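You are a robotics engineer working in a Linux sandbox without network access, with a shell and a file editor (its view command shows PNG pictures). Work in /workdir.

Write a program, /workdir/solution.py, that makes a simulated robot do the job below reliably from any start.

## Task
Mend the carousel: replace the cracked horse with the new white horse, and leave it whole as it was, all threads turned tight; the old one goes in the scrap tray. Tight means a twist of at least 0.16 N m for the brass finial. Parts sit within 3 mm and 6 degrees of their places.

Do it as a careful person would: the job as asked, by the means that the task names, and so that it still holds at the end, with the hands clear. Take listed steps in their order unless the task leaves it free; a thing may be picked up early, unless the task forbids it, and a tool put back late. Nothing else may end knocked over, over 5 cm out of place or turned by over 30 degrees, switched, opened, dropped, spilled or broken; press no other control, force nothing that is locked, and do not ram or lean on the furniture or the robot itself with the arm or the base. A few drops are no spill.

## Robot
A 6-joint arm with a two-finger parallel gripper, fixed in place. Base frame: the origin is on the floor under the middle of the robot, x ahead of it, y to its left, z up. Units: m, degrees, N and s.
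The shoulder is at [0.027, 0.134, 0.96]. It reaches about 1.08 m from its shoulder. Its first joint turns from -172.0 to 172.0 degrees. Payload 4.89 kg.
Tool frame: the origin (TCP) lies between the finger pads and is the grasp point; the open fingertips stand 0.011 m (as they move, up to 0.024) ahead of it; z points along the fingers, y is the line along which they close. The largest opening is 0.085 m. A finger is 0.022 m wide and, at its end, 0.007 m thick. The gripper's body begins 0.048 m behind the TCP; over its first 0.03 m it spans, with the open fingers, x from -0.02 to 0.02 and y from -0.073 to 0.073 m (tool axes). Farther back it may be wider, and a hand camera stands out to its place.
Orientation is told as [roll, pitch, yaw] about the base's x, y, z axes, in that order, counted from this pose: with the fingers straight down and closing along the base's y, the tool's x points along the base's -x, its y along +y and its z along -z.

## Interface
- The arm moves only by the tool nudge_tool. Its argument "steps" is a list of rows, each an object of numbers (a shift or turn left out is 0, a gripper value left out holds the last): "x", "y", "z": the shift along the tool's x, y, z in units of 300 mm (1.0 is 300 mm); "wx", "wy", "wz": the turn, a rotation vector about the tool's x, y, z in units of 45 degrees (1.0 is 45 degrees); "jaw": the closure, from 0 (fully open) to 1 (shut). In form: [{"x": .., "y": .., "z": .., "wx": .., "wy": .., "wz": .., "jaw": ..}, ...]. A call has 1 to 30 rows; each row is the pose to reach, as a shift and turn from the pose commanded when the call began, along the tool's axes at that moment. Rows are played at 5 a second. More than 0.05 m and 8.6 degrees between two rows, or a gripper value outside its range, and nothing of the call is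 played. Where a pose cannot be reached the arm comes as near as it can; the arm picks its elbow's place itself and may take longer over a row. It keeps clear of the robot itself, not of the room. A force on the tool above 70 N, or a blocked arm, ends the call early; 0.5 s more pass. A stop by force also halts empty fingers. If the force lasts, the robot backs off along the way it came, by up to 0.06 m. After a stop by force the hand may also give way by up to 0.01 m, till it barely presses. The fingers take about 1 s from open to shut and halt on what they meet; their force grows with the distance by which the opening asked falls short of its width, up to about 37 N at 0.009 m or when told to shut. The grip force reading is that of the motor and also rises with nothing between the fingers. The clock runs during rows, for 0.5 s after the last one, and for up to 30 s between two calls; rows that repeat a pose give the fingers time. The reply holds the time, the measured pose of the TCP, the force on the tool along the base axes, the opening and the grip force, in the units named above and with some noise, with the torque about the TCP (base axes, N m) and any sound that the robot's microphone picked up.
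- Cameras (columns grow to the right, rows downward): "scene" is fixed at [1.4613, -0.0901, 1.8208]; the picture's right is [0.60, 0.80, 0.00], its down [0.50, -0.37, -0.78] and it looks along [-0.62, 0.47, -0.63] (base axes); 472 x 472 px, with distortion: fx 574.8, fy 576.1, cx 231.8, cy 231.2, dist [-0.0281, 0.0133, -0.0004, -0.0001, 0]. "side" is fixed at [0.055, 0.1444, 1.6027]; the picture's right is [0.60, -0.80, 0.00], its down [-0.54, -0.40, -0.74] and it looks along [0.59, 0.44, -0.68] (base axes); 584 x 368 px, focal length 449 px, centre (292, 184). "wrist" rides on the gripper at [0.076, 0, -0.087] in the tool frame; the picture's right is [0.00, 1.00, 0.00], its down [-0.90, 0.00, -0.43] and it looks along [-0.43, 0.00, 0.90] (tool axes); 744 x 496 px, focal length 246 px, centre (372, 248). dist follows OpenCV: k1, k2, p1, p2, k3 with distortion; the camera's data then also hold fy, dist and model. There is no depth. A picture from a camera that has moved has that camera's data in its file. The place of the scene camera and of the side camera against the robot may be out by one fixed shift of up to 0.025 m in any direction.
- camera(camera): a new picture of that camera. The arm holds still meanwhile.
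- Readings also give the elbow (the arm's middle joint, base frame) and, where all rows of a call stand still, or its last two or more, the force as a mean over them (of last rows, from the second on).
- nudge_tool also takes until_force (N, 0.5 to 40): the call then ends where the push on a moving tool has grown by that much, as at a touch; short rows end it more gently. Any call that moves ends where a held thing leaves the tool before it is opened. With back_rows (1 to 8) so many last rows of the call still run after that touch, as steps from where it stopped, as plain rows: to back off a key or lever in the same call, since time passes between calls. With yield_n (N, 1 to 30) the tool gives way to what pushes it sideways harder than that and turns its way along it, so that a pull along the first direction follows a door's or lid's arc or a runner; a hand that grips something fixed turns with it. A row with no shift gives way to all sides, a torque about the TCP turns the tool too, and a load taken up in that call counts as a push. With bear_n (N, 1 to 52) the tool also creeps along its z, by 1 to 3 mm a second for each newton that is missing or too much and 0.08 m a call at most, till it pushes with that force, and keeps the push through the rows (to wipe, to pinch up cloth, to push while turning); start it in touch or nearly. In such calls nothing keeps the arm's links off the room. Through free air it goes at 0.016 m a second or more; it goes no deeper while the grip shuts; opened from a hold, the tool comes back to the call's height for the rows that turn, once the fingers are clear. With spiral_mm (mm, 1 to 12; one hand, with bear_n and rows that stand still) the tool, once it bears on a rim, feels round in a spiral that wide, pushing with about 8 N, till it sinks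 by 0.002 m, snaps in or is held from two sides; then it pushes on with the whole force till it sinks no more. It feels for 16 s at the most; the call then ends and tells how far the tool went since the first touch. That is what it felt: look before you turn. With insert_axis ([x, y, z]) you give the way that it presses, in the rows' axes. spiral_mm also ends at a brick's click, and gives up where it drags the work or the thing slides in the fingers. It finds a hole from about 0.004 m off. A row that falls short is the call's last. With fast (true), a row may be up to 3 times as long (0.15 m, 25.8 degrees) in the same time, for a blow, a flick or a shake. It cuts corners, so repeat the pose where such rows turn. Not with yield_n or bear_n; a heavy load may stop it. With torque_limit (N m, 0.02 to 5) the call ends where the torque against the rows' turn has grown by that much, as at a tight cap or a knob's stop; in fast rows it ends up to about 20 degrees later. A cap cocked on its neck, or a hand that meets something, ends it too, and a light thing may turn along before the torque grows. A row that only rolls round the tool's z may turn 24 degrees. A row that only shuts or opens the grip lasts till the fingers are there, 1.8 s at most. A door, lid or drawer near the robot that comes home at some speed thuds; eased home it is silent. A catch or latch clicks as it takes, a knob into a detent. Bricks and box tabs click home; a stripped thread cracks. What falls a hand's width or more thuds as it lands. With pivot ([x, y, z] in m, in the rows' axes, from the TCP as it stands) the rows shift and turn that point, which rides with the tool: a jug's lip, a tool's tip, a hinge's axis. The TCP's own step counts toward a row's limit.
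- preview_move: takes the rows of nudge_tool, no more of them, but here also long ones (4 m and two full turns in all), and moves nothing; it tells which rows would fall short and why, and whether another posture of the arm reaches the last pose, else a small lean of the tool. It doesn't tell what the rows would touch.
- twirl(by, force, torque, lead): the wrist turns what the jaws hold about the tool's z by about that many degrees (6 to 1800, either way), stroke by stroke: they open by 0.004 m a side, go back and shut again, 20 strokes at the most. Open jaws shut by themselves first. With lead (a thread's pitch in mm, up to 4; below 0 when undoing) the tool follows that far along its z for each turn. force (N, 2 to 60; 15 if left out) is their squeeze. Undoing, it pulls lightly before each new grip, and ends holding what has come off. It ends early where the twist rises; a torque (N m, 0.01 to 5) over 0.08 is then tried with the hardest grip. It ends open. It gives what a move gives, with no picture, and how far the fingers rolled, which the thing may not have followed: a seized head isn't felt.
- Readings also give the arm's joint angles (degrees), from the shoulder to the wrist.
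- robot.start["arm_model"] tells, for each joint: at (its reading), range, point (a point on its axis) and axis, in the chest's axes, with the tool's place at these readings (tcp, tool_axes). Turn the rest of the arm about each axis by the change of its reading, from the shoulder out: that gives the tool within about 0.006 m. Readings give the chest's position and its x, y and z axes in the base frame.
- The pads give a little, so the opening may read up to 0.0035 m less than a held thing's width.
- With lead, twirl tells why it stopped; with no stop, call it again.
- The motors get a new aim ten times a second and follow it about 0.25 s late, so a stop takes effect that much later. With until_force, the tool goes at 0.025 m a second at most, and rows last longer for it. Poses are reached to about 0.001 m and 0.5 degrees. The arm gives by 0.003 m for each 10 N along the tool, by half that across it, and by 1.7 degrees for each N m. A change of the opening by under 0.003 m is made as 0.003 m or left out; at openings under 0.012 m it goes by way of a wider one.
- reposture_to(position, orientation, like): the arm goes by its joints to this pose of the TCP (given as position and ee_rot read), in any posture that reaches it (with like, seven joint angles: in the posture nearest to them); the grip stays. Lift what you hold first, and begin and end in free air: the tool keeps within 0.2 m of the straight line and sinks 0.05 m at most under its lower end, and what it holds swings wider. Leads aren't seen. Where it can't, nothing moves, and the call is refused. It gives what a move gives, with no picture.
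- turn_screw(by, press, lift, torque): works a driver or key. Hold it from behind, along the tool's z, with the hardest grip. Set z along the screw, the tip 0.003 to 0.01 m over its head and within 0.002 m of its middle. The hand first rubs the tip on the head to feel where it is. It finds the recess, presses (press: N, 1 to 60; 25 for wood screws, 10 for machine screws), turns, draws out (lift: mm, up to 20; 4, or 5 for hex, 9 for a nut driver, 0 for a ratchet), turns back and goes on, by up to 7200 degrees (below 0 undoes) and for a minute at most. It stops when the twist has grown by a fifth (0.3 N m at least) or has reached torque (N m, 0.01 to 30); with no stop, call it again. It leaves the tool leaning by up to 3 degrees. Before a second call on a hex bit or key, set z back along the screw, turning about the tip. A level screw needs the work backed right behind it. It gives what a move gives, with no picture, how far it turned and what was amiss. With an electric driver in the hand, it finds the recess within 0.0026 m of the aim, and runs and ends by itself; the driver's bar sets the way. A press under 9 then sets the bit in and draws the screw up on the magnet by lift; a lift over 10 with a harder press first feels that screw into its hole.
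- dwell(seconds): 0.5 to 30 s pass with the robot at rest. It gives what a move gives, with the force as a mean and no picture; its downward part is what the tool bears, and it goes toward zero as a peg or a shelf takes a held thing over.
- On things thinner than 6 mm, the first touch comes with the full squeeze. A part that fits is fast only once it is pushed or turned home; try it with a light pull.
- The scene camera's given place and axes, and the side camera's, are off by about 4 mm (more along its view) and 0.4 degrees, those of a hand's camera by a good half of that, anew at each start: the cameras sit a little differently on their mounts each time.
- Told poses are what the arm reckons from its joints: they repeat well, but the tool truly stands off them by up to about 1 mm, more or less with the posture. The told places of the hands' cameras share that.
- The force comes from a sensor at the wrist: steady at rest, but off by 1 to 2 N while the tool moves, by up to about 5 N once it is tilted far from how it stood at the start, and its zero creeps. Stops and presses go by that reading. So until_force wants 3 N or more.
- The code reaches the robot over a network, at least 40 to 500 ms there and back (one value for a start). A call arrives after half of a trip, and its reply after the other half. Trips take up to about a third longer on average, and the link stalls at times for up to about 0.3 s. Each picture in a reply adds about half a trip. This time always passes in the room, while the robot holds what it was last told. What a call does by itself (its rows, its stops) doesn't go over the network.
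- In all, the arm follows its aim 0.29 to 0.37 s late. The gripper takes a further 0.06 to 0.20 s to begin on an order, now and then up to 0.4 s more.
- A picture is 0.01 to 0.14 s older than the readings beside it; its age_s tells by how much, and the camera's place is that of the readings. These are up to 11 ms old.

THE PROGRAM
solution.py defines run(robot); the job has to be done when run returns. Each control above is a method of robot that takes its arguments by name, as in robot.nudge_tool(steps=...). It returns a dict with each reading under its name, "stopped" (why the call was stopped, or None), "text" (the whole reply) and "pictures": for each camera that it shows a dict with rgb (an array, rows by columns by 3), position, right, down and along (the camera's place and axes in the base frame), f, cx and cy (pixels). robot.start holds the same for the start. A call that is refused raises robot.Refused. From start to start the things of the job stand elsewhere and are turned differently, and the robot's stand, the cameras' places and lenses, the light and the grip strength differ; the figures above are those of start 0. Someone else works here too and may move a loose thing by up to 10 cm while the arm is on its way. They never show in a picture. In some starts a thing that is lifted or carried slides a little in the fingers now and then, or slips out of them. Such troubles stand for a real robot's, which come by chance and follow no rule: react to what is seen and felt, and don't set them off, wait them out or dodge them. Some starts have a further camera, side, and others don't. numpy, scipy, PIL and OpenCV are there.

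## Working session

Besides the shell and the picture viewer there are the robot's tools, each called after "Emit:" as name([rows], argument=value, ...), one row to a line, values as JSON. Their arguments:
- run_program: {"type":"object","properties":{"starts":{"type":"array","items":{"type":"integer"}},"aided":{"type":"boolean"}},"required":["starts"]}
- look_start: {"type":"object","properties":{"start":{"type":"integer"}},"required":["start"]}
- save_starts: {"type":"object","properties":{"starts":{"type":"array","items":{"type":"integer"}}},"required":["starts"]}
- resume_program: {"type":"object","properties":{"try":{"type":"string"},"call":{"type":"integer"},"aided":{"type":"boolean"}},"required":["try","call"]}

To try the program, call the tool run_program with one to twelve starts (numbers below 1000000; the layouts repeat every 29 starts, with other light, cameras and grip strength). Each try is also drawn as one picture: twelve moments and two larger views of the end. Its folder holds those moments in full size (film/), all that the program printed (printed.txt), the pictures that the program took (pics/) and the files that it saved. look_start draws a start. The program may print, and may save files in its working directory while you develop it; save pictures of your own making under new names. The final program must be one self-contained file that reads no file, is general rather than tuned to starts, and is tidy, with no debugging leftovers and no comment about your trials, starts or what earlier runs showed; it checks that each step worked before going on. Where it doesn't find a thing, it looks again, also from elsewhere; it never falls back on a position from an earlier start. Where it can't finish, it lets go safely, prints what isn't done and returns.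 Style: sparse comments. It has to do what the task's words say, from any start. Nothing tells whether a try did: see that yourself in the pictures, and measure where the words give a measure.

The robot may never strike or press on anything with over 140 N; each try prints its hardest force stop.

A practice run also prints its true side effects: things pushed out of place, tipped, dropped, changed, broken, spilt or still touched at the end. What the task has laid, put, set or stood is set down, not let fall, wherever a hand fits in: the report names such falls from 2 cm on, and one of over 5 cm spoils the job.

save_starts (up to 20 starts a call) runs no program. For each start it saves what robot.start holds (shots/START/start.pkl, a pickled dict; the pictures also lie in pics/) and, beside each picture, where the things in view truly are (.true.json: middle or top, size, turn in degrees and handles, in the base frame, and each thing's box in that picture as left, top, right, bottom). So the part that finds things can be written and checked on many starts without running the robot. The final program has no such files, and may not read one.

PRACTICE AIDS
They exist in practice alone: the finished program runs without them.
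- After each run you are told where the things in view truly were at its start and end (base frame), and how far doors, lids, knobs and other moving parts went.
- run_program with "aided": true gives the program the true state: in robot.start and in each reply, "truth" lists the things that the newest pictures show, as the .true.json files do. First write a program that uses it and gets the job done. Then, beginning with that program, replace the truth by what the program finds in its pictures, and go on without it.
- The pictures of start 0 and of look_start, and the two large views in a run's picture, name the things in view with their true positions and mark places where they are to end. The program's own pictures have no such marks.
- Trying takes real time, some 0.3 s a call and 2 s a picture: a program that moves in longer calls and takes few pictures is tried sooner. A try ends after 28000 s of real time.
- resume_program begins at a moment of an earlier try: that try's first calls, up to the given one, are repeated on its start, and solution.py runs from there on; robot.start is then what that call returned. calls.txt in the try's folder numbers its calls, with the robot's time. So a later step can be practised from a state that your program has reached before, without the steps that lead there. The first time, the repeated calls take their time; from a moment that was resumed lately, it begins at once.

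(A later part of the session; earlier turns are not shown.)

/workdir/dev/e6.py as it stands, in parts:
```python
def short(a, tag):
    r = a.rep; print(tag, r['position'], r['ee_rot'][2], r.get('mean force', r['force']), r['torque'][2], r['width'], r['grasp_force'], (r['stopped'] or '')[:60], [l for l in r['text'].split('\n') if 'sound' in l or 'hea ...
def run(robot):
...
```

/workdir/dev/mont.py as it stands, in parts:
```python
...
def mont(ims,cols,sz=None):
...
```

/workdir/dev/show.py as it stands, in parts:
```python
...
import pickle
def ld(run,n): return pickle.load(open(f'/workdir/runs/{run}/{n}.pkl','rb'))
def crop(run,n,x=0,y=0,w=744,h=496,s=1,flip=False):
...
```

View /workdir/dev/m1.png

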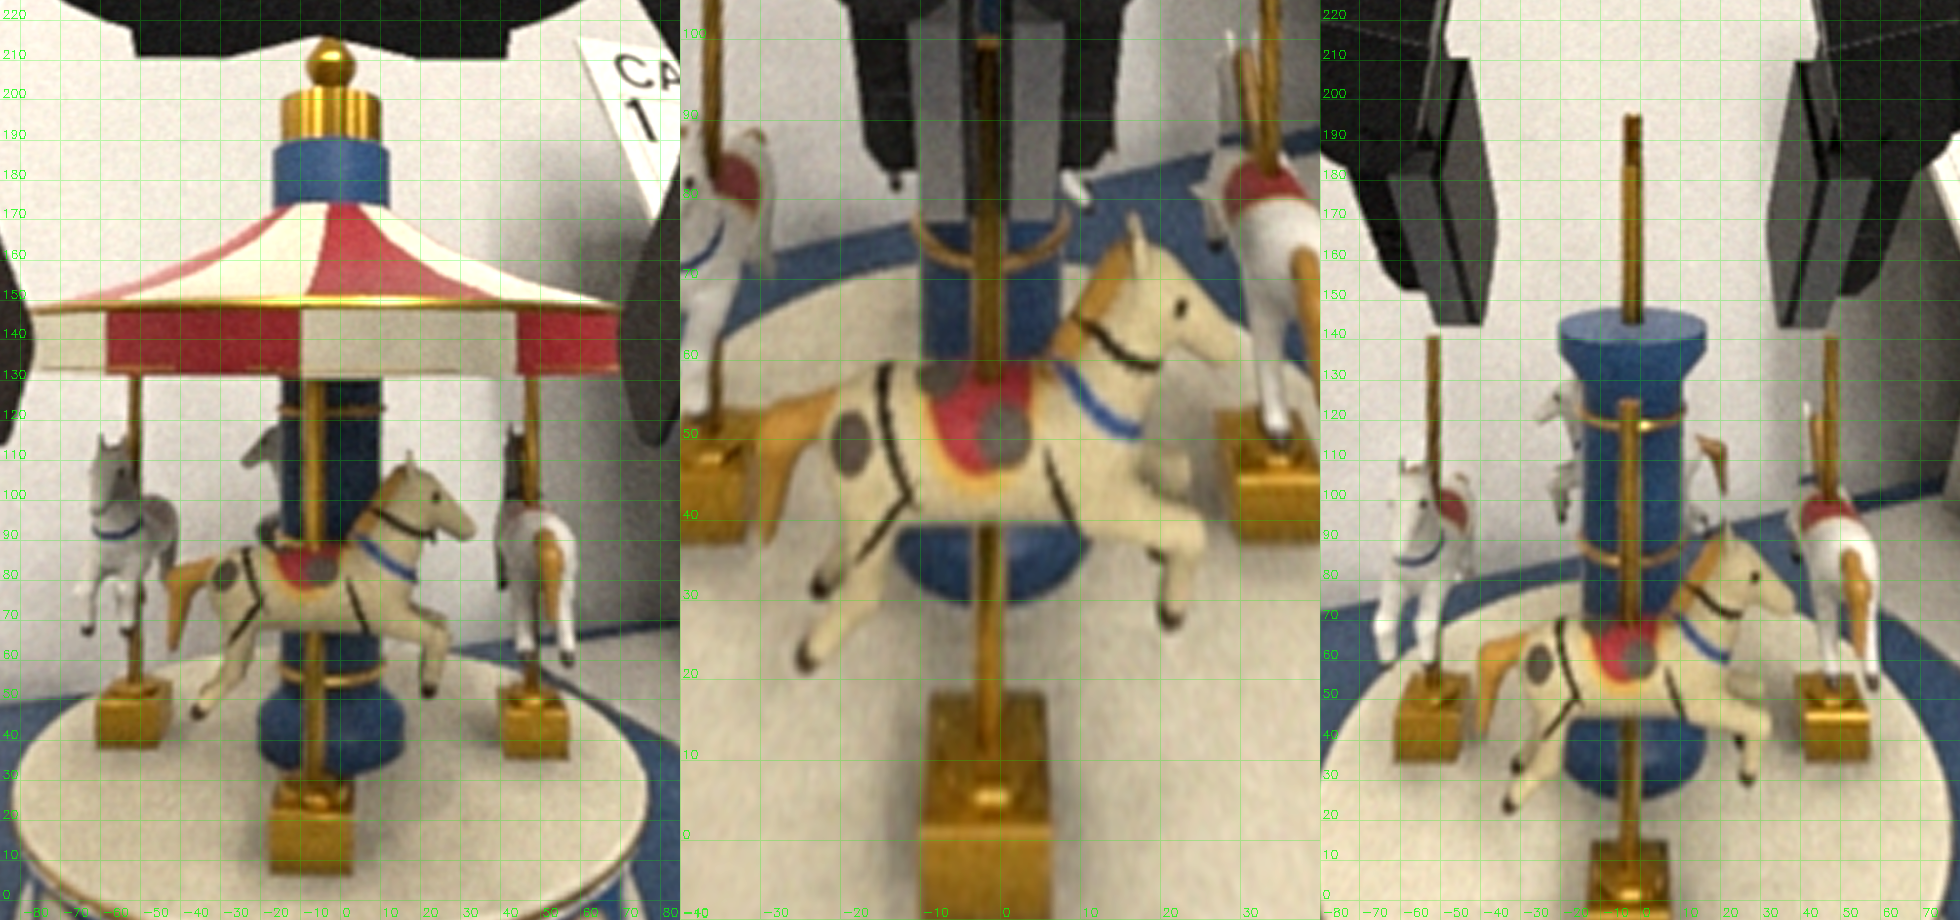

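```bash
mkdir -p /workdir/src; cd /workdir; cat > src/p0_head.py <<'E'
"""Mend the carousel: swap the cracked horse for the new one and close it up again.

Every part is located by fitting a small 3D edge model to pictures of the hand camera.
Each step is checked by sight or touch and repeated if it did not work.
"""
import cv2
import numpy as np
from scipy.spatial.transform import Rotation

MM = 0.001
EX, EY, EZ = np.eye(3)
E
cat > src/p1_geom.py <<'E'


# ---------------------------------------------------------------- geometry

def unit(v):
    return v / np.maximum(np.linalg.norm(v, axis=-1, keepdims=True), 1e-12)


def wrap(angle, period=360.0):
    return (angle + period / 2) % period - period / 2


def turned(axis, degrees):
    return Rotation.from_rotvec(np.radians(degrees) * np.asarray(axis, float)).as_matrix()


def heading(degrees):
    a = np.radians(degrees)
    return np.stack([np.cos(a), np.sin(a), np.zeros_like(a)], -1)


def bearing(v):
    return float(np.degrees(np.arctan2(v[1], v[0])))


def gap(a, b):
    """Distance as seen from above."""
    return float(np.hypot(a[0] - b[0], a[1] - b[1]))


def at_height(p, z):
    return np.array([p[0], p[1], z], float)


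class Pose:
    def __init__(self, p, R=None):
        self.p = np.array(p, float)
        self.R = np.eye(3) if R is None else R

    def __call__(self, points):
        return self.p + np.asarray(points) @ self.R.T

    def __matmul__(self, other):
        return Pose(self(other.p), self.R @ other.R)

    def inv(self):
        return Pose(-self.R.T @ self.p, self.R.T)

    @property
    def yaw(self):
        return bearing(self.R[:, 0])

    @property
    def lean(self):
        return float(np.degrees(np.arccos(np.clip(self.R[2, 2], -1, 1))))


def upright(p, yaw=0.0):
    return Pose(p, turned(EZ, yaw))


# ---------------------------------------------------------------- pictures

class View:
    """A picture with its camera. The hand camera's mount is a shared 6-vector of corrections."""

    def __init__(self, picture, opening=None, mount=None):
        self.rgb = cv2.GaussianBlur(np.asarray(picture['rgb'], np.float32), (0, 0), 0.6)
        self.told_eye = np.array(picture['position'], float)
        self.told_axes = np.array([picture[k] for k in ('right', 'down', 'along')], float)
        self.f = np.array([picture['f'], picture.get('fy') or picture['f']], float)
        self.centre = np.array([picture['cx'], picture['cy']], float) - 0.5
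        self.dist = picture.get('dist')
        self.mount = np.zeros(6) if mount is None else mount
        self.clear = np.ones(self.rgb.shape[:2], np.uint8)
        if opening is not None:
            self.hide_gripper(opening)

    @property
    def eye(self):
        return self.told_eye + self.mount[:3] @ self.told_axes

    @property
    def axes(self):
        return Rotation.from_rotvec(self.mount[3:]).as_matrix() @ self.told_axes

    def hide_gripper(self, opening):
        tool = Pose(-CAMERA_AXES @ CAMERA_AT, CAMERA_AXES)
        tip, half = fingertips(opening), opening / 2
        height, width = self.clear.shape
        for side in (-1, 1):
            corners = tool([(-0.011, side * half, -0.02), (-0.011, side * half, tip),
                            (0.011, side * half, tip), (0.011, side * (half + 0.009), tip),
                            (0.011, side * (half + 0.03), -0.02)])
            corners = corners - self.mount[:3]
            uv = self.centre + self.f * corners[:, :2] / corners[:, 2:]
            outline = np.vstack([uv, [uv[-1, 0] + side * 0.3 * width, height], [uv[0, 0], height]])
            outline[2:5, 1] -= 3
            cv2.fillPoly(self.clear, [np.round(outline).astype(np.int32)], 0)
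        self.clear[int(0.81 * height):] = 0

    def project(self, points):
        local = (np.asarray(points) - self.eye) @ self.axes.T
        xy = local[..., :2] / np.maximum(local[..., 2:], 1e-4)
        if self.dist is not None:
            rr = np.minimum((xy ** 2).sum(-1, keepdims=True), 1.0)
            xy = xy * (1 + rr * (self.dist[0] + rr * self.dist[1]))
        return self.centre + self.f * xy

    def ray(self, uv):
        xy = (np.asarray(uv, float) - self.centre) / self.f
        return unit(np.append(xy, 1.0) @ self.axes)

    def on_level(self, uv, z):
        ray = self.ray(uv)
        return self.eye + ray * (z - self.eye[2]) / ray[2]

    def sample(self, uv):
        """Colours at these pixels, and whether each is in plain sight."""
        shape = uv.shape[:-1]
        flat = np.clip(uv.reshape(-1, 2), -9, 9999).astype(np.float32)
        count = len(flat)
        grid = np.resize(flat, (count // 1024 + 1, 1024, 2))
        rgb = cv2.remap(self.rgb, grid, None, cv2.INTER_LINEAR, borderMode=cv2.BORDER_REPLICATE)
        seen = cv2.remap(self.clear, grid, None, cv2.INTER_NEAREST)
        return (rgb.reshape(-1, 3)[:count].reshape(*shape, 3),
                seen.reshape(-1)[:count].reshape(shape) > 0)

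    def colours(self, points):
        return self.sample(self.project(points))


CAMERA_AT = np.array([0.076, 0.0, -0.087])
CAMERA_AXES = unit(np.array([[0, 1, 0], [-0.9026, 0, -0.4305], [-0.4305, 0, 0.9026]]))


def fingertips(opening):
    """How far the fingertips stand ahead of the TCP."""
    return float(np.sqrt(0.057 ** 2 - (opening / 2 - 0.0053) ** 2) - 0.0325)


# ---------------------------------------------------------------- edge models
# A model maps the eye (in the part's frame) to rows of: point, tangent, outward direction and
# the colour channel that falls on the way out (zero: any change of colour).

RED, WARM, BLUE = (1, -1, 0), (1, 0, -1), (-1, 0, 1)
PALE, DARK, ANY = (0.33, 0.33, 0.33), (-0.33, -0.33, -0.33), (0, 0, 0)


def edges(points, tangent, outward, channel):
    points = np.atleast_2d(points)
    return np.hstack([np.broadcast_to(np.asarray(a, float), points.shape)
                      for a in (points, tangent, outward, channel)])


def line(a, b, outward, channel, count):
    a, b = np.asarray(a, float), np.asarray(b, float)
    steps = (np.arange(count)[:, None] + 0.5) / count
    return edges(a + steps * (b - a), unit(b - a), outward, channel)


def arc(radius, z, channel, angles, outward=None):
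    out = heading(angles)
    return edges(radius * out + z * EZ, heading(angles + 90), out if outward is None else outward, channel)


def half_round(eye, far, count, spread=80):
    return bearing(eye) + 180 * far + np.linspace(-spread, spread, count)


def post(eye, foot, radius, low, high, channel, count):
    """The two flanks of an upright cylinder."""
    foot = np.asarray(foot, float)
    towards = unit(at_height(eye - foot, 0))
    inset = min(radius / max(gap(eye, foot), 1e-6), 1.0)
    rows = []
    for side in (-1, 1):
        out = side * np.cross(EZ, towards) * np.sqrt(1 - inset ** 2) + towards * inset
        rows.append(line(foot + radius * out + low * EZ, foot + radius * out + high * EZ, out, channel, count))
    return np.vstack(rows)


def box(eye, centre, half, low, high, channel, count, yaw=0.0):
    """The outline of a square prism seen from above."""
    rows = []
    normals = heading(yaw + 90.0 * np.arange(4))
    facing = normals @ (eye - centre) > half
    for k, out in enumerate(normals):
        side = np.cross(EZ, out)
        middle = centre + half * out + (low if facing[k] else high) * EZ
        rows.append(line(middle - 0.85 * half * side, middle + 0.85 * half * side,
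                         -EZ + out if facing[k] else out, channel, count))
        if facing[k] != facing[(k + 1) % 4]:
            corner = centre + half * (out + side)
            rows.append(line(corner + low * EZ, corner + high * EZ, out + side, channel, 2))
    return np.vstack(rows)


def find_edges(view, rows, pose, reach):
    """Searches across each model edge; gives the points, the pixels found, normals and flags."""
    points = pose(rows[:, :3])
    uv = view.project(points)
    along = unit(view.project(points + 1e-4 * rows[:, 3:6] @ pose.R.T) - uv)
    normal = along[:, ::-1] * (1, -1)
    outward = view.project(points + 1e-4 * rows[:, 6:9] @ pose.R.T) - uv
    normal *= np.where((normal * outward).sum(1) < 0, -1.0, 1.0)[:, None]
    offsets = np.arange(-reach - 1, reach + 1.01, 0.5)
    grid = uv[:, None, None] + offsets[:, None, None] * normal[:, None, None] \
        + np.array([-1.0, 0.0, 1.0])[:, None] * along[:, None, None]
    rgb, seen = view.sample(grid)
    profile = rgb.mean(2)
    fall = profile[:, :-2] - profile[:, 2:]
    channel = rows[:, 9:]
    fall = np.where(channel.any(1)[:, None], np.einsum('nkc,nc->nk', fall, channel),
                    np.linalg.norm(fall, axis=2) * 0.6)
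    inner, offsets = fall[:, 1:-1], offsets[2:-2]
    peak = (inner >= fall[:, :-2]) & (inner > fall[:, 2:]) & (inner > 3.5)
    best = np.argmax(peak * np.sqrt(np.abs(inner)) * np.exp(-0.7 * (offsets / reach) ** 2), 1)
    n = np.arange(len(rows))
    before, top, after = fall[n, best], fall[n, best + 1], fall[n, best + 2]
    shift = offsets[best] + 0.25 * (before - after) / np.minimum(before - 2 * top + after, -1e-6)
    visible = seen[:, seen.shape[1] // 2, 1]
    return points, uv + np.where(peak[n, best], shift, 0)[:, None] * normal, normal, \
        peak[n, best] & visible, visible


def fit(model, views, guess, slack, reaches=(6, 4, 3, 2, 2), mount_slack=None):
    """Fits a part's pose to the pictures. slack: prior spread in x, y, z (m), lean and yaw (deg).

    With mount_slack the camera mount is refined too. The pose gets .support, the share of
    the model's visible edges that were found in the worst picture.
    """
    sigma = np.r_[slack[:3], np.radians([slack[3], slack[3], slack[4]]),
                  np.zeros(6) if mount_slack is None else mount_slack]
    pose, mount = Pose(guess.p, guess.R), views[0].mount
    for reach in reaches:
        found = [(view, rows := model(pose.inv()(view.eye)), *find_edges(view, rows, pose, reach)[1:])
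                 for view in views]
        for scale in (reach / 2, reach / 4, reach / 4):
            drift = np.r_[pose.p - guess.p, Rotation.from_matrix(pose.R @ guess.R.T).as_rotvec(), mount]
            H, g, support = np.eye(12), -drift / np.maximum(sigma, 1e-9) * (sigma > 0), []
            for view, rows, target, normal, ok, visible in found:
                points = pose(rows[ok, :3])
                local = (points - view.eye) @ view.axes.T
                miss = ((target[ok] - view.project(points)) * normal[ok]).sum(1)
                pull = normal[ok] * view.f / local[:, 2:]
                pull = np.c_[pull, -(pull * local[:, :2]).sum(1) / local[:, 2]]
                world = pull @ view.axes
                J = np.c_[world, np.cross(points - pose.p, world), -pull, np.cross(local, pull)] * sigma
                weight = 1 / (1 + (miss / scale) ** 2) ** 2
                H += (J.T * weight) @ J
                g += (J.T * weight) @ miss
                support.append((np.abs(miss) < 0.9).sum() / max(visible.sum(), 0.3 * len(rows)))
            step = np.linalg.solve(H, g) * sigma
            pose = Pose(pose.p + step[:3], Rotation.from_rotvec(step[3:6]).as_matrix() @ pose.R)
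            mount += step[6:]
    pose.support = min(support)
    return pose
E
cat > dev/models.py <<'E'
from dev.lib import *
D = dict(rim_r=73.0, rim_z=13.0, hub_r=14.7, hub_lo=40.0, hub_hi=55.0, z22=33.5, z30=28.0, z40=23.0, z55=17.5, z70=13.5, trim_r=74.6, trim_z=13.0,
  deck_r=70.0, deck_z=41.0, sock=8.0, sock_hi=52.0, ring=50.0, cap_r=18.0, cap_z=144.0, rod_r=2.4, rod_hi=198.0, pole_r=2.0, pole_hi=101.0, hole=3.7,
  block=35.0, block_hi=16.0, collar_r=5.0, collar_z=11.7, fin_r=12.5, fin_hi=13.0)
def canopy_model(eye):
    d = {k: v * MM for k, v in D.items()}
    rows = []
    r = np.linspace(0.022, 0.068, 8)
    z = np.interp(r, np.array([22, 30, 40, 55, 70]) * MM, [d['z22'], d['z30'], d['z40'], d['z55'], d['z70']])
    slope = np.gradient(z, r)
    for k in range(12):
        out = heading(30.0 * k)
        shown = (eye - r[:, None] * out - z[:, None] * EZ)
        rows.append(edges(r[:, None] * out + z[:, None] * EZ, out + slope[:, None] * EZ, heading(30.0 * k + (90 if k % 2 else -90)), RED))
        rows.append(arc(d['rim_r'], d['rim_z'], (0, -0.3, 1) if k % 2 else RED, 30.0 * k + np.array([6, 12, 18, 24])))
    rows.append(arc(d['hub_r'], d['hub_lo'], BLUE, half_round(eye, False, 12)))
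    rows.append(arc(d['hub_r'], d['hub_hi'], BLUE, half_round(eye, True, 12)))
    return np.vstack(rows)
E
cat > dev/lib.py <<'E'
import pickle, glob, json, sys, os
_src = ''.join(open(f).read() for f in sorted(glob.glob('/workdir/src/p*.py')))
exec(compile(_src, 'solution', 'exec'))
from dev.mont import mont
def ld(run, n): return pickle.load(open(f'/workdir/runs/{run}/{n}.pkl', 'rb'))
def view(run, n, mount=None):
    d = ld(run, n); v = View(d['pic'], d['width'], mount); v.raw = d['pic']['rgb']; v.name = n; v.d = d; return v
def draw(v, model, pose, s=3, size=None, reach=2, flip=True):
    rows = model(pose.inv()(v.eye)); P, tgt, nrm, ok, vis = find_edges(v, rows, pose, reach)
    uv = v.project(P); miss = np.abs(((tgt - uv) * nrm).sum(1))
    c = (uv.min(0) + uv.max(0)) / 2; h = size / 2 if size else (uv.max(0) - uv.min(0)).max() / 2 + 10
    if not size: s = 240 / h
    M = np.array([[s, 0, -(c[0] - h) * s], [0, s, -(c[1] - h) * s]])
    im = cv2.warpAffine(np.ascontiguousarray(v.raw[..., ::-1]), M, (int(2 * h * s),) * 2, flags=cv2.INTER_CUBIC)
    for p, o, m, vi in zip(uv, ok, miss, vis):
        q = M @ np.r_[p, 1]; cv2.circle(im, (int(q[0] * 8), int(q[1] * 8)), 12, (0, 255, 0) if o and m < 0.9 else (0, 0, 255) if vi else (255, 255, 0), -1, cv2.LINE_AA, 3)
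    if flip: im = np.ascontiguousarray(im[::-1, ::-1])
    cv2.putText(im, v.name, (4, 18), 0, 0.6, (0, 255, 255), 2); return im
def ps(p): return '%s yaw %.2f lean %.2f sup %.2f' % (np.round(p.p * 1000, 2), p.yaw, p.lean, getattr(p, 'support', -1))
E
cat > dev/t1.py <<'E'
from dev.models import *
mount=np.zeros(6)
vs=[view('003_start0',n,mount) for n in ('a0','a1','a2')]+[view('006_start0',n,mount) for n in ('f0','c0','c1')]+[view('004_start0','a0',mount),view('005_start0','a1',mount)]
for y in (-23,7):
    mount[:]=0
    p=fit(canopy_model,vs,upright([.573,.685,.934],y),(.01,.01,.001,0,10),(8,6,4,3,2,2),np.r_[[.003]*3,np.radians([.4]*3)])
    print(ps(p),mount[:3]*1000,np.degrees(mount[3:]))
    if y==-23 or p.support>best[0].support: best=(p,mount.copy())
p,mount[:]=best
cv2.imwrite('dev/m1.png',mont([draw(v,canopy_model,p) for v in vs],4))
E
python3 -m dev.t1
```

```text
[572.7  684.59 933.6 ] yaw -26.07 lean 0.00 sup 0.07 [-2.407892    0.64303348 -0.65131174] [ 0.04264268 -0.57997492 -0.45961073]
[573.02 684.78 933.89] yaw 6.52 lean 0.00 sup 0.52 [-0.72899616  0.27640136 -2.0520714 ] [-0.09940251  0.27807264 -0.24602649]
```

View /workdir/dev/m1.png

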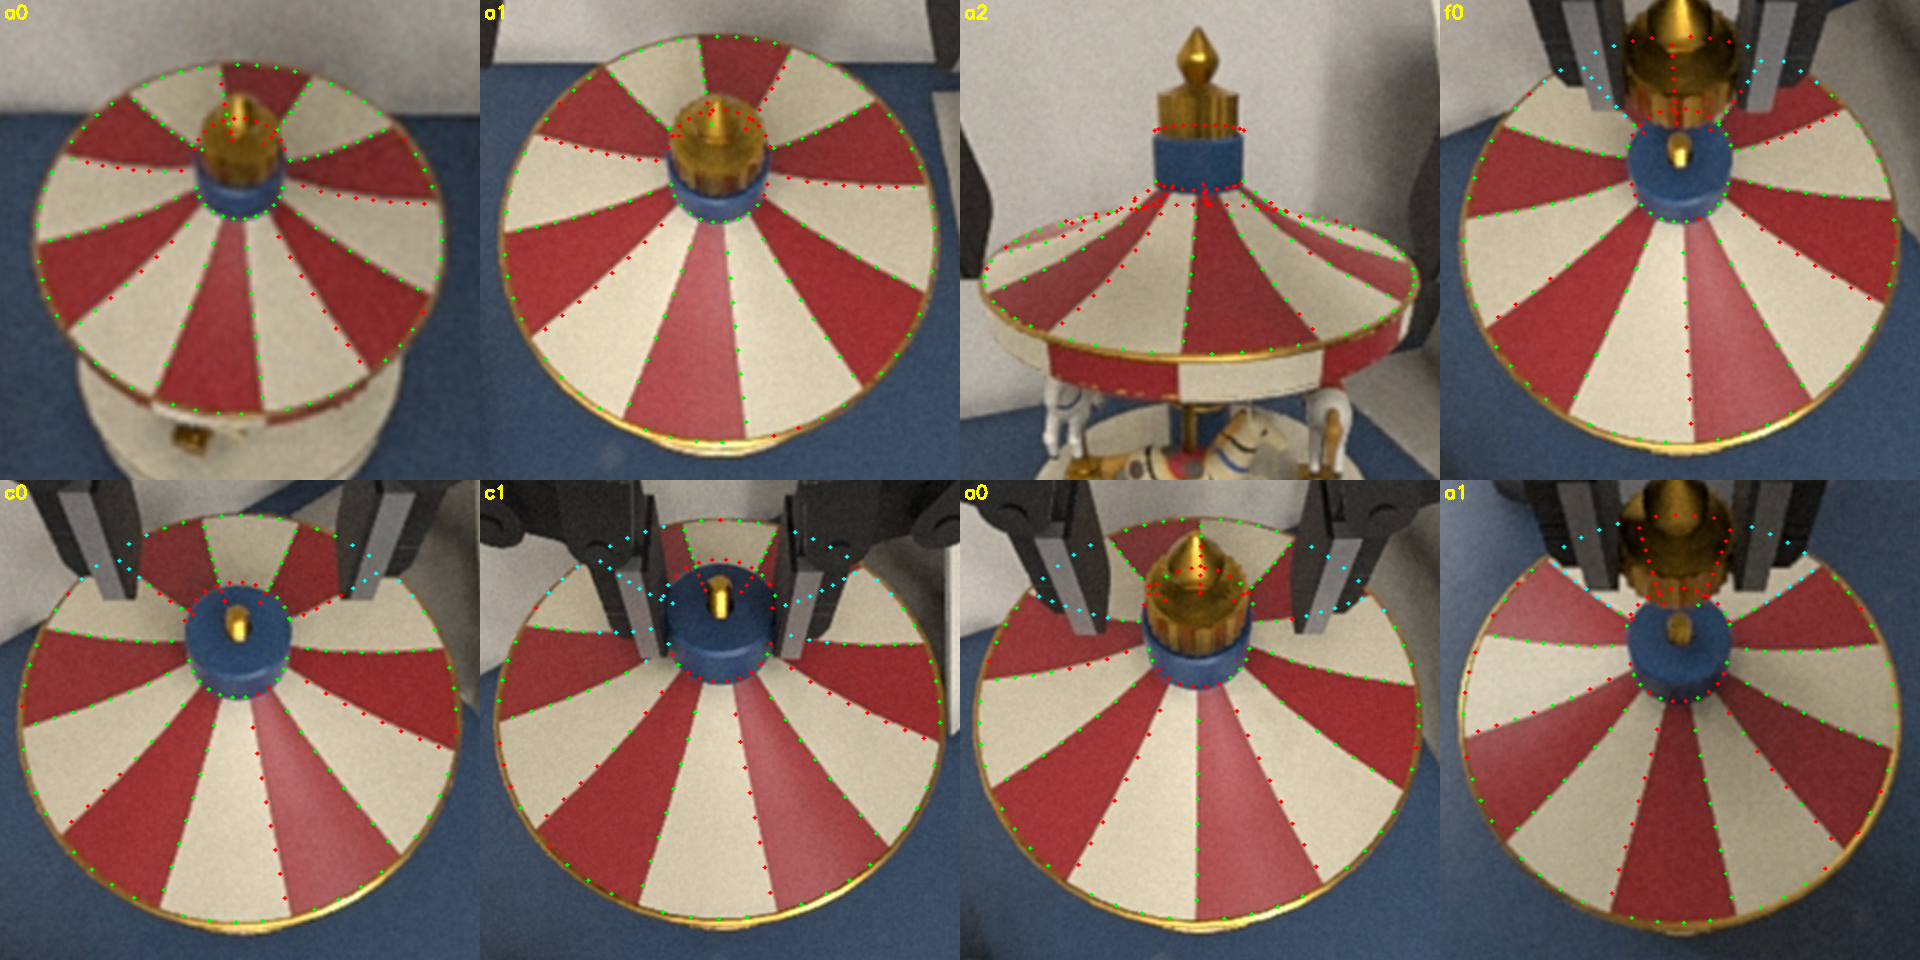

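```bash
cd /workdir; cat > dev/t2.py <<'E'
from dev.models import *
mount=np.r_[np.array([-0.73,0.28,-2.05])*MM,np.radians([-0.1,0.28,-0.25])]
for run,n in (('003_start0','a1'),('006_start0','c0'),('005_start0','a1')):
  v=view(run,n,mount); p=upright([.57302,.68478,.9339],-23)
  for r,z in ((0.04,0.023),(0.06,0.016)):
    a=np.arange(-15,345,0.1); rgb,seen=v.colours(p(r*heading(a)+z*EZ)); s=rgb[:,0]-rgb[:,1]
    g=np.gradient(cv2.GaussianBlur(s[None],(0,0),5)[0]); 
    print([round(a[k*300+np.argmax(np.abs(g[k*300:k*300+300]))]-30*k,1).item() for k in range(12)])
E
python3 -m dev.t2
```

```text
[-0.4, 1.6, -0.1, 1.0, -0.8, -0.3, -2.2, -0.9, -2.2, -0.6, -1.1, 0.6]
[-0.7, 0.4, -0.5, 0.6, -0.8, -0.2, -1.5, -0.6, -1.5, -0.6, -1.0, 0.1]
[-0.3, 0.9, -1.0, -0.1, -2.2, -0.2, -1.3, 0.1, -0.6, 0.8, -0.2, 1.2]
[-0.6, 11.0, -0.9, -0.1, -4.1, -0.1, -0.8, 0.3, -0.5, 0.3, -0.3, 0.5]
[-0.6, 0.6, -0.4, 0.8, -0.8, 0.5, -1.1, -6.3, 12.9, -0.1, -1.1, 0.4]
[-0.4, 0.5, -0.4, 0.3, -0.6, -0.0, -1.1, -4.6, 8.9, -0.0, -0.6, 0.5]
```

```bash
cd /workdir; cat > dev/models.py <<'E'
from dev.lib import *
from scipy.optimize import least_squares
D = dict(rim_r=73.0, rim_z=13.0, hub_r=14.7, hub_lo=40.0, hub_hi=55.0, z22=33.5, z30=28.0, z40=23.0, z55=17.5, z70=13.5, grow=0.0, rimc_r=73.0,
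  deck_r=70.0, deck_z=41.0, deckn_r=69.0, sock=8.0, sock_lo=41.0, sock_hi=52.0, ring=50.0, cap_r=18.0, cap_z=144.0, rod_r=2.4, rod_hi=198.0, pole_r=2.0, pole_hi=101.0, hole=3.7,
  block=35.0, block_hi=16.0, collar_r=5.0, collar_z=11.7, fin_r=12.5, fin_hi=13.0, col_r=12.0)
if os.path.exists('/workdir/dev/D.json'): D.update(json.load(open('/workdir/dev/D.json')))
def mm(): return {k: v * MM for k, v in D.items()}
def canopy_model(eye):
    d = mm(); rows = []
    r = np.linspace(0.022, 0.068, 8)
    z = np.interp(r, np.array([22, 30, 40, 55, 70]) * MM, [d['z22'], d['z30'], d['z40'], d['z55'], d['z70']])
    slope = np.gradient(z, r)
    for k in range(12):
        out = heading(30.0 * k); side = heading(30.0 * k + (90 if k % 2 else -90))
        rows.append(edges(r[:, None] * out + z[:, None] * EZ + d['grow'] * side, out + slope[:, None] * EZ, side, RED))
        rows.append(arc(d['rimc_r' if k % 2 else 'rim_r'], d['rim_z'], (0, -0.3, 1) if k % 2 else RED, 30.0 * k + np.array([6, 12, 18, 24])))
    rows.append(arc(d['hub_r'], d['hub_lo'], BLUE, half_round(eye, False, 12)))
    rows.append(arc(d['hub_r'], d['hub_hi'], BLUE, half_round(eye, True, 12)))
    return np.vstack(rows)
def base_model(eye):
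    d = mm(); rows = [arc(d['deck_r'], d['deck_z'], PALE, half_round(eye, True, 24, 90)), arc(d['deckn_r'], d['deck_z'], PALE, half_round(eye, False, 24, 85))]
    for k in range(4):
        c = d['ring'] * heading(90.0 * k)
        rows.append(box(eye, c, d['sock'], d['sock_lo'], d['sock_hi'], WARM, 4))
        rows.append(post(eye, c, d['pole_r'], 0.110, 0.140, WARM, 4))
    rows.append(arc(d['cap_r'], d['cap_z'], BLUE, half_round(eye, True, 12, 90)))
    rows.append(post(eye, (0, 0, 0), d['rod_r'], 0.146, 0.196, WARM, 8))
    rows.append(post(eye, (0, 0, 0), d['col_r'], 0.09, 0.12, BLUE, 5))
    return np.vstack(rows)
def block_model(eye):
    d = mm()
    return box(eye, np.zeros(3), d['block'], 0.0, d['block_hi'], WARM, 12)
def calibrate(groups, keys, mount, free_mount=True, rounds=(4, 3, 2, 2), prior=3.0):
    """groups: list of (model, views, pose, sigma6 in mm/deg)"""
    D0 = np.array([D[k] for k in keys]); n = len(keys)
    x = np.r_[D0, mount[:3] / MM, np.degrees(mount[3:]), np.zeros(6 * len(groups))]; x0 = x.copy()
    def apply(x):
        for k, v in zip(keys, x): D[k] = float(v)
        if free_mount: mount[:] = np.r_[x[n:n + 3] * MM, np.radians(x[n + 3:n + 6])]
        return [Pose(g[2].p + x[n + 6 + 6 * i:n + 9 + 6 * i] * MM, Rotation.from_rotvec(x[n + 9 + 6 * i:n + 12 + 6 * i], degrees=True).as_matrix() @ g[2].R) for i, g in enumerate(groups)]
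    sig = np.r_[[prior] * n, [3] * 3, [.5] * 3, np.concatenate([g[3] for g in groups])]
    for reach in rounds:
        poses = apply(x); found = []
        for i, g in enumerate(groups):
            for v in g[1]:
                eye = poses[i].inv()(v.eye); _, t, nr, ok, vis = find_edges(v, g[0](eye), poses[i], reach); found.append((i, v, eye, t, nr, ok))
        def res(x):
            poses = apply(x)
            out = [(((t - v.project(poses[i](groups[i][0](eye)[:, :3]))) * nr).sum(1))[ok] for i, v, eye, t, nr, ok in found]
            m = np.concatenate(out); s = reach / 4
            return np.r_[m / np.sqrt(1 + (m / s) ** 2), 0.4 * (x - x0) / sig]
        x = least_squares(res, x, diff_step=None, max_nfev=8, x_scale=1.0).x
        r = res(x)[:-len(x)]; print('reach', reach, 'median', np.median(np.abs(r)).round(3), len(r))
    poses = apply(x)
    print({k: round(D[k], 2) for k in keys}); print('mount', (mount[:3] / MM).round(2), np.degrees(mount[3:]).round(2))
    for p in poses: print(ps(p))
    return poses
def save(): json.dump(D, open('/workdir/dev/D.json', 'w'))
E
cat > dev/t1.py <<'E'
from dev.models import *
mount=np.r_[np.array([-0.73,0.28,-2.05])*MM,np.radians([-0.1,0.28,-0.25])]
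vs=[view('003_start0',n,mount) for n in ('a0','a1','a2')]+[view('006_start0',n,mount) for n in ('f0','c0','c1')]+[view('004_start0','a0',mount),view('005_start0','a1',mount)]
vb=[view('006_start0',n,mount) for n in ('b0','b1','b2')]+[view('007_start0',n,mount) for n in ('h0','h1','s0','s2')]+[view('008_start0','i2',mount)]
vk=[view('003_start0',n,mount) for n in ('a0','a4','a5')]+[view('007_start0',n,mount) for n in ('n0','n1','n2','n5')]
G=[(canopy_model,vs,upright([.573,.6848,.934],6.5),[3,3,.01,.01,.01,3]),(base_model,vb,upright([.573,.6848,.8],-23),[3,3,.01,.01,.01,3]),(block_model,vk,upright([.722,.5095,.8],-32),[3,3,.01,.01,.01,3])]
keys='rim_r rimc_r rim_z hub_r hub_lo hub_hi z22 z30 z40 z55 z70 grow deck_r deckn_r deck_z sock sock_lo sock_hi ring cap_r cap_z rod_r pole_r col_r block block_hi'.split()
P=calibrate(G,keys,mount,rounds=(6,4,3,2,2)); save(); np.save('dev/mount0.npy',mount)
cv2.imwrite('dev/m1.png',mont([draw(v,canopy_model,P[0]) for v in vs[1::3]]+[draw(v,base_model,P[1]) for v in vb[:7]]+[draw(v,block_model,P[2]) for v in vk[2:4]],4))
E
time python3 -m dev.t1
```

```text
reach 6 median 0.358 2559
reach 4 median 0.307 2637
reach 3 median 0.283 2567
reach 2 median 0.246 2486
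reach 2 median 0.244 2484
{'rim_r': 73.15, 'rimc_r': 72.68, 'rim_z': 12.78, 'hub_r': 14.74, 'hub_lo': 38.75, 'hub_hi': 53.36, 'z22': 33.77, 'z30': 28.6, 'z40': 23.93, 'z55': 18.01, 'z70': 13.72, 'grow': -0.46, 'deck_r': 75.34, 'deckn_r': 75.17, 'deck_z': 38.85, 'sock': 7.42, 'sock_lo': 40.58, 'sock_hi': 51.14, 'ring': 50.04, 'cap_r': 18.85, 'cap_z': 144.24, 'rod_r': 2.54, 'pole_r': 1.58, 'col_r': 12.09, 'block': 37.37, 'block_hi': 16.37}
mount [-0.89  0.94 -1.89] [-0.23  0.17 -0.09]
[573.08 684.92 934.  ] yaw 6.93 lean 0.00 sup -1.00
[572.68 684.73 800.  ] yaw -23.15 lean 0.00 sup -1.00
[721.16 509.59 800.  ] yaw -31.82 lean 0.00 sup -1.00
real	0m51.068s
user	0m54.338s
sys	0m0.263s
```

View /workdir/dev/m1.png

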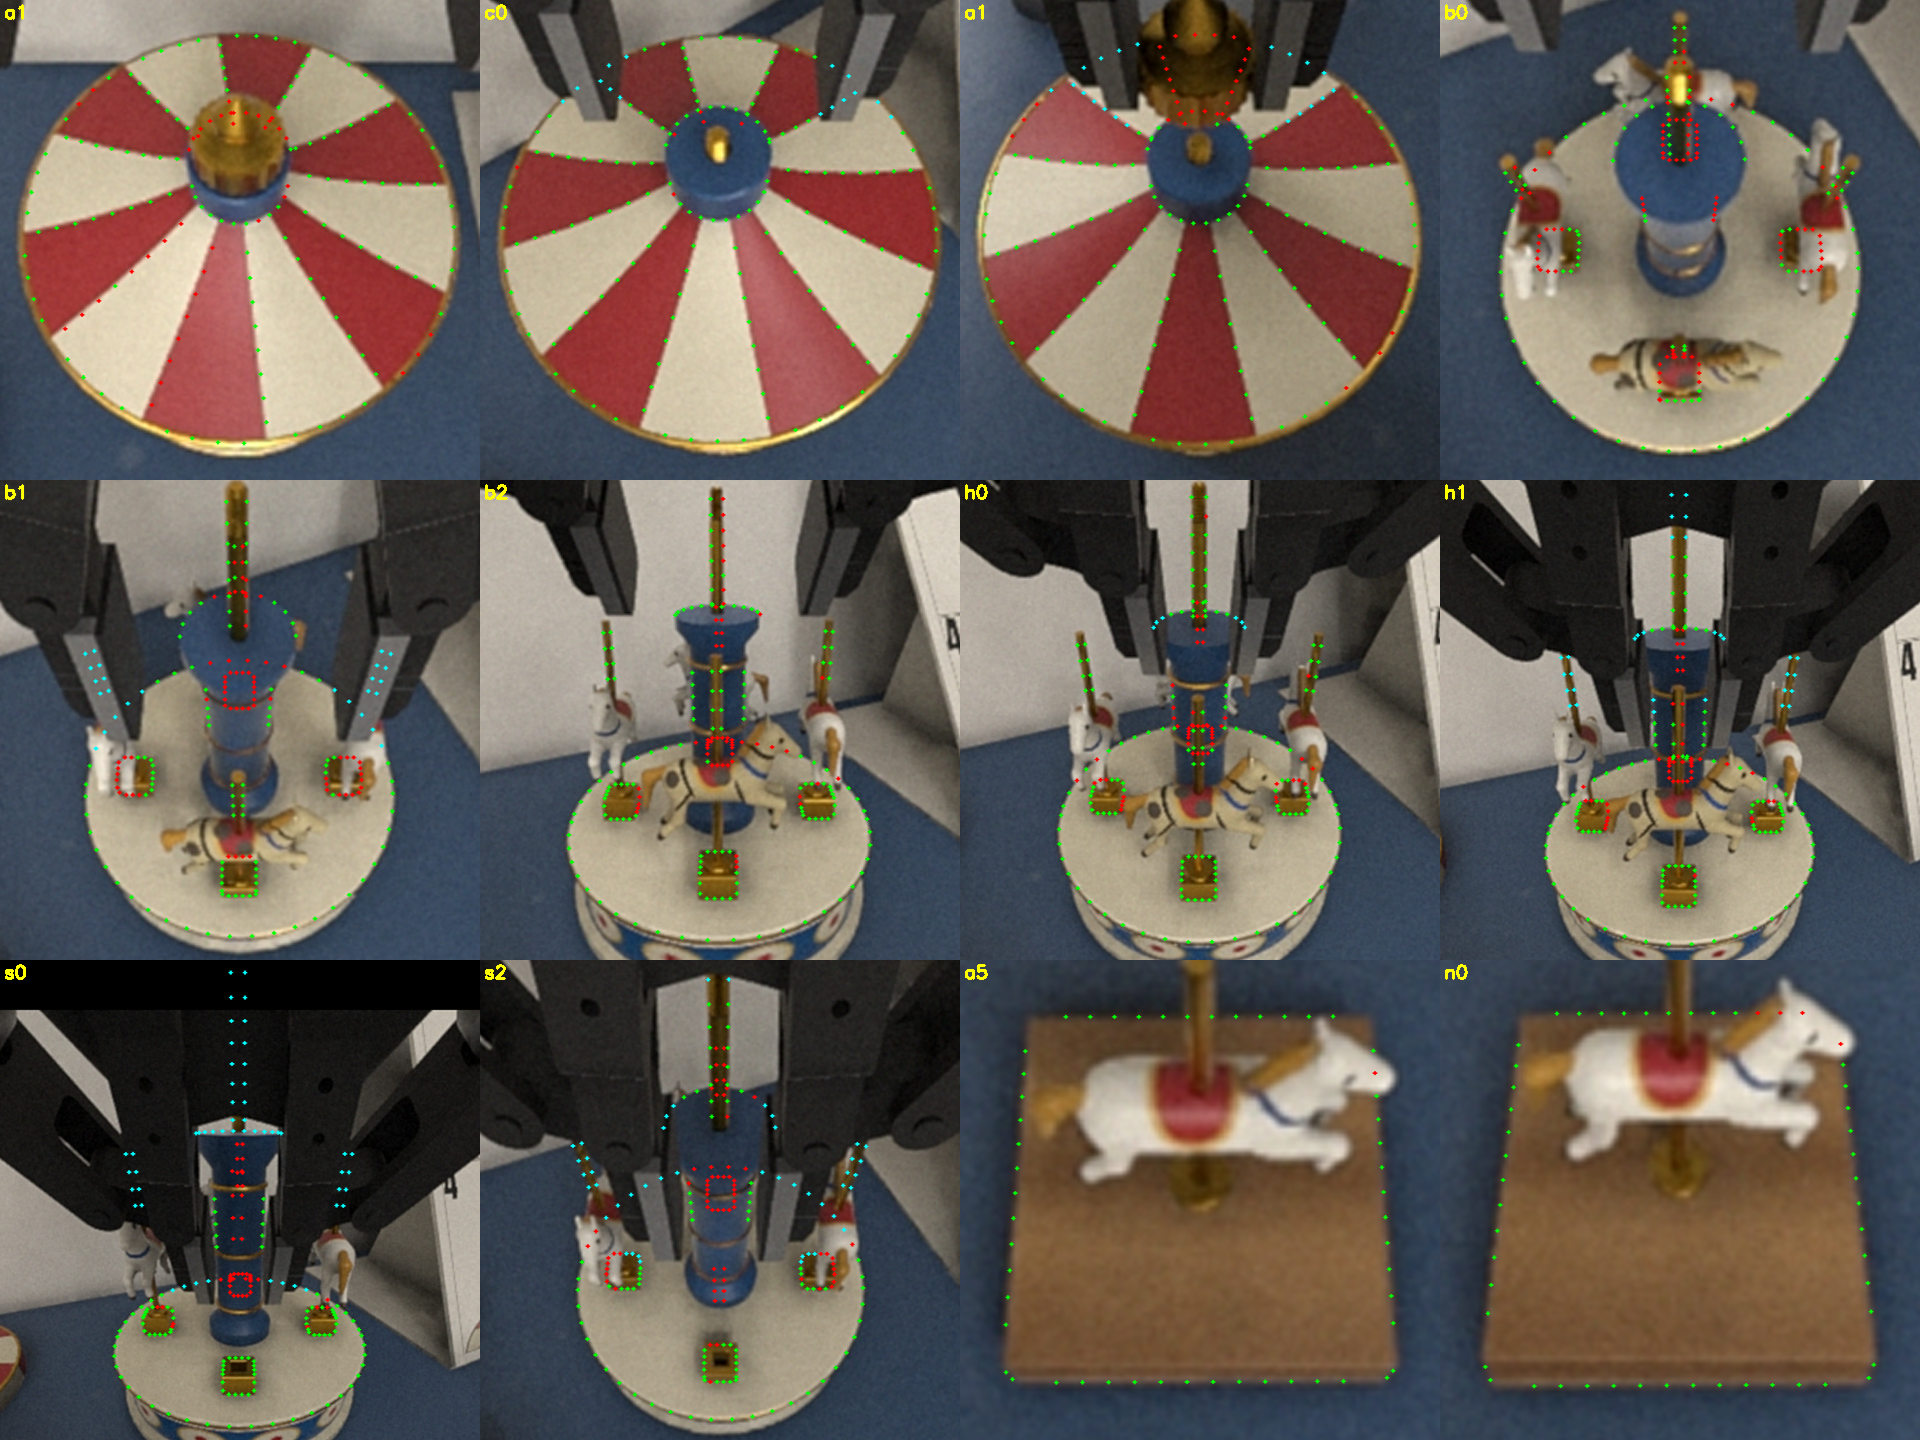

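```bash
cd /workdir; cat > dev/horse.py <<'E'
from dev.models import *
# nodes x, y, z, r
N = dict(rump=(-11.5,0,51.5,8.0), mid=(0,0,50.5,7.5), chest=(11,0,51.5,8), neck0=(13,0,55,6), neck1=(19,0,68,4), head=(20.5,0,70,4.5), nose=(29.5,0,63.5,2.5),
  tail0=(-19,0,55,2), tail1=(-24,0,53,2.5), tail2=(-27,0,40,1),
  hip=(-14,4,46,4), hock=(-16,4.5,36,2.3), hoof=(-21,4.5,28,1.7), sho=(13,4,46,3.5), knee=(24,4.5,44,2.2), fhoof=(22,4.5,34,1.7), ear0=(18.5,1.5,73,1.2), ear1=(18,2,78,0.7), mane0=(8.5,0,59,1.8), mane1=(16,0,72,1.8))
CH = [('rump','mid','chest'),('neck0','neck1'),('head','nose'),('tail0','tail1','tail2'),('mane0','mane1')]
PAIR = [('hip','hock','hoof'),('sho','knee','fhoof'),('ear0','ear1')]
for k,v in N.items():
    for a,b in zip('xyzr',v): D.setdefault(k+a,float(b))
def limbs():
    out=[]
    for ch,sides in [(c,(1,)) for c in CH]+[(c,(1,-1)) for c in PAIR]:
        for s in sides:
            pts=[np.array([D[n+'x'],s*D[n+'y'],D[n+'z'],D[n+'r']])*MM for n in ch]
            out+=list(zip(pts[:-1],pts[1:]))
    return np.array(out)
FROZEN={}
def horse_model(eye):
    L=limbs(); a,b=L[:,0],L[:,1]; d=mm()
    steps=np.linspace(0,1,9)[:,None,None]
    balls=(a+steps*(b-a)).reshape(-1,4)
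    mids=(a+steps[1:8:2]*(b-a)).reshape(-1,4); axis=np.tile((b-a)[:,:3],(4,1))
    side=unit(np.cross(mids[:,:3]-eye,axis))
    ends=L.reshape(-1,4)[KEEP]
    u=unit(np.cross(ends[:,:3]-eye,EX+0.01)); w=unit(np.cross(ends[:,:3]-eye,u))
    ring=np.concatenate([u*np.cos(t)+w*np.sin(t) for t in np.arange(8)*np.pi/4])
    centres=np.vstack([mids,mids,np.tile(ends,(8,1))]); out=np.vstack([side,-side,ring])
    pts=centres[:,:3]+centres[:,3:]*out; rays=unit(pts-eye)
    key=tuple(np.round(eye,7))
    if key not in FROZEN:
        rel=balls[:,:3]-eye; miss=np.sqrt(np.maximum((rel**2).sum(1)-(rays@rel.T)**2,0))
        FROZEN[key]=(miss>balls[:,3]-0.12*MM).all(1)
    k=FROZEN[key]
    rows=[edges(pts[k],np.cross(rays[k],out[k]),out[k],ANY), post(eye,(0,0,0),d['pole_r'],0.016,0.034,WARM,4), post(eye,(0,0,0),d['pole_r'],0.066,0.1,WARM,6),
      arc(d['collar_r'],d['collar_z'],WARM,half_round(eye,False,10,120))]
    return np.vstack(rows)
KEEP=np.unique(limbs().reshape(-1,4),axis=0,return_index=True)[1]
def finial_model(eye):
    d=mm()
    return np.vstack([arc(d['fin_r'],0.0,WARM,half_round(eye,False,14)),arc(d['fin_r'],d['fin_hi'],WARM,half_round(eye,True,14))])
E
cat > dev/t3.py <<'E'
from dev.horse import *
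mount=np.load('dev/mount0.npy')
v1=[view('003_start0',n,mount) for n in ('a0','a4','a5','a2')]+[view('007_start0',n,mount) for n in ('n0','n1','n2')]
v2=[view('007_start0','n5',mount)]; v3=[view('008_start0','i2',mount)]; v4=[view('007_start0',n,mount) for n in ('h1',)]; v5=[view('007_start0','h5',mount)]
s=[2,2,.01,1,1,3]
G=[(horse_model,v1,upright([.7212,.5096,.805],-32),s),(horse_model,v2,upright([.6613,.490,.835],-31),[2,2,1,1,1,3]),(horse_model,v3,upright([.5532,.6387,.841],-23),s),(horse_model,v5,upright([.533,.589,.8805],-23),[2,2,1,1,1,3])]
keys=[k+a for k,v in N.items() for a in 'xyzr' if a!='y' or v[1]]+['collar_r','collar_z']
P=calibrate(G,keys,mount,free_mount=False,rounds=(5,3,2,2),prior=1.0); save()
cv2.imwrite('dev/m1.png',mont([draw(v,horse_model,p) for g,p in zip(G,P) for v in g[1]],4))
E
time python3 -m dev.t3 | cut -c1-400
```

```text
reach 5 median 0.318 1467
reach 3 median 0.239 1390
reach 2 median 0.213 1409
reach 2 median 0.216 1405
{'rumpx': -13.03, 'rumpz': 50.94, 'rumpr': 8.18, 'midx': 0.11, 'midz': 50.51, 'midr': 7.82, 'chestx': 11.03, 'chestz': 51.59, 'chestr': 8.44, 'neck0x': 13.55, 'neck0z': 54.76, 'neck0r': 5.68, 'neck1x': 19.45, 'neck1z': 67.88, 'neck1r': 4.6, 'headx': 20.34, 'headz': 69.91, 'headr': 4.55, 'nosex': 28.8, 'nosez': 63.17, 'noser': 2.64, 'tail0x': -18.69, 'tail0z': 54.98, 'tail0r': 2.23, 'tail1x': -26.1
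mount [-0.89  0.94 -1.89] [-0.23  0.17 -0.09]
[720.87 509.59 805.  ] yaw -31.86 lean 0.33 sup -1.00
[661.63 489.11 834.99] yaw -31.38 lean 0.30 sup -1.00
[553.44 639.07 841.  ] yaw -22.55 lean 0.87 sup -1.00
[533.57 589.86 880.41] yaw -22.96 lean 0.45 sup -1.00
real	0m20.142s
user	0m23.305s
sys	0m0.122s
```

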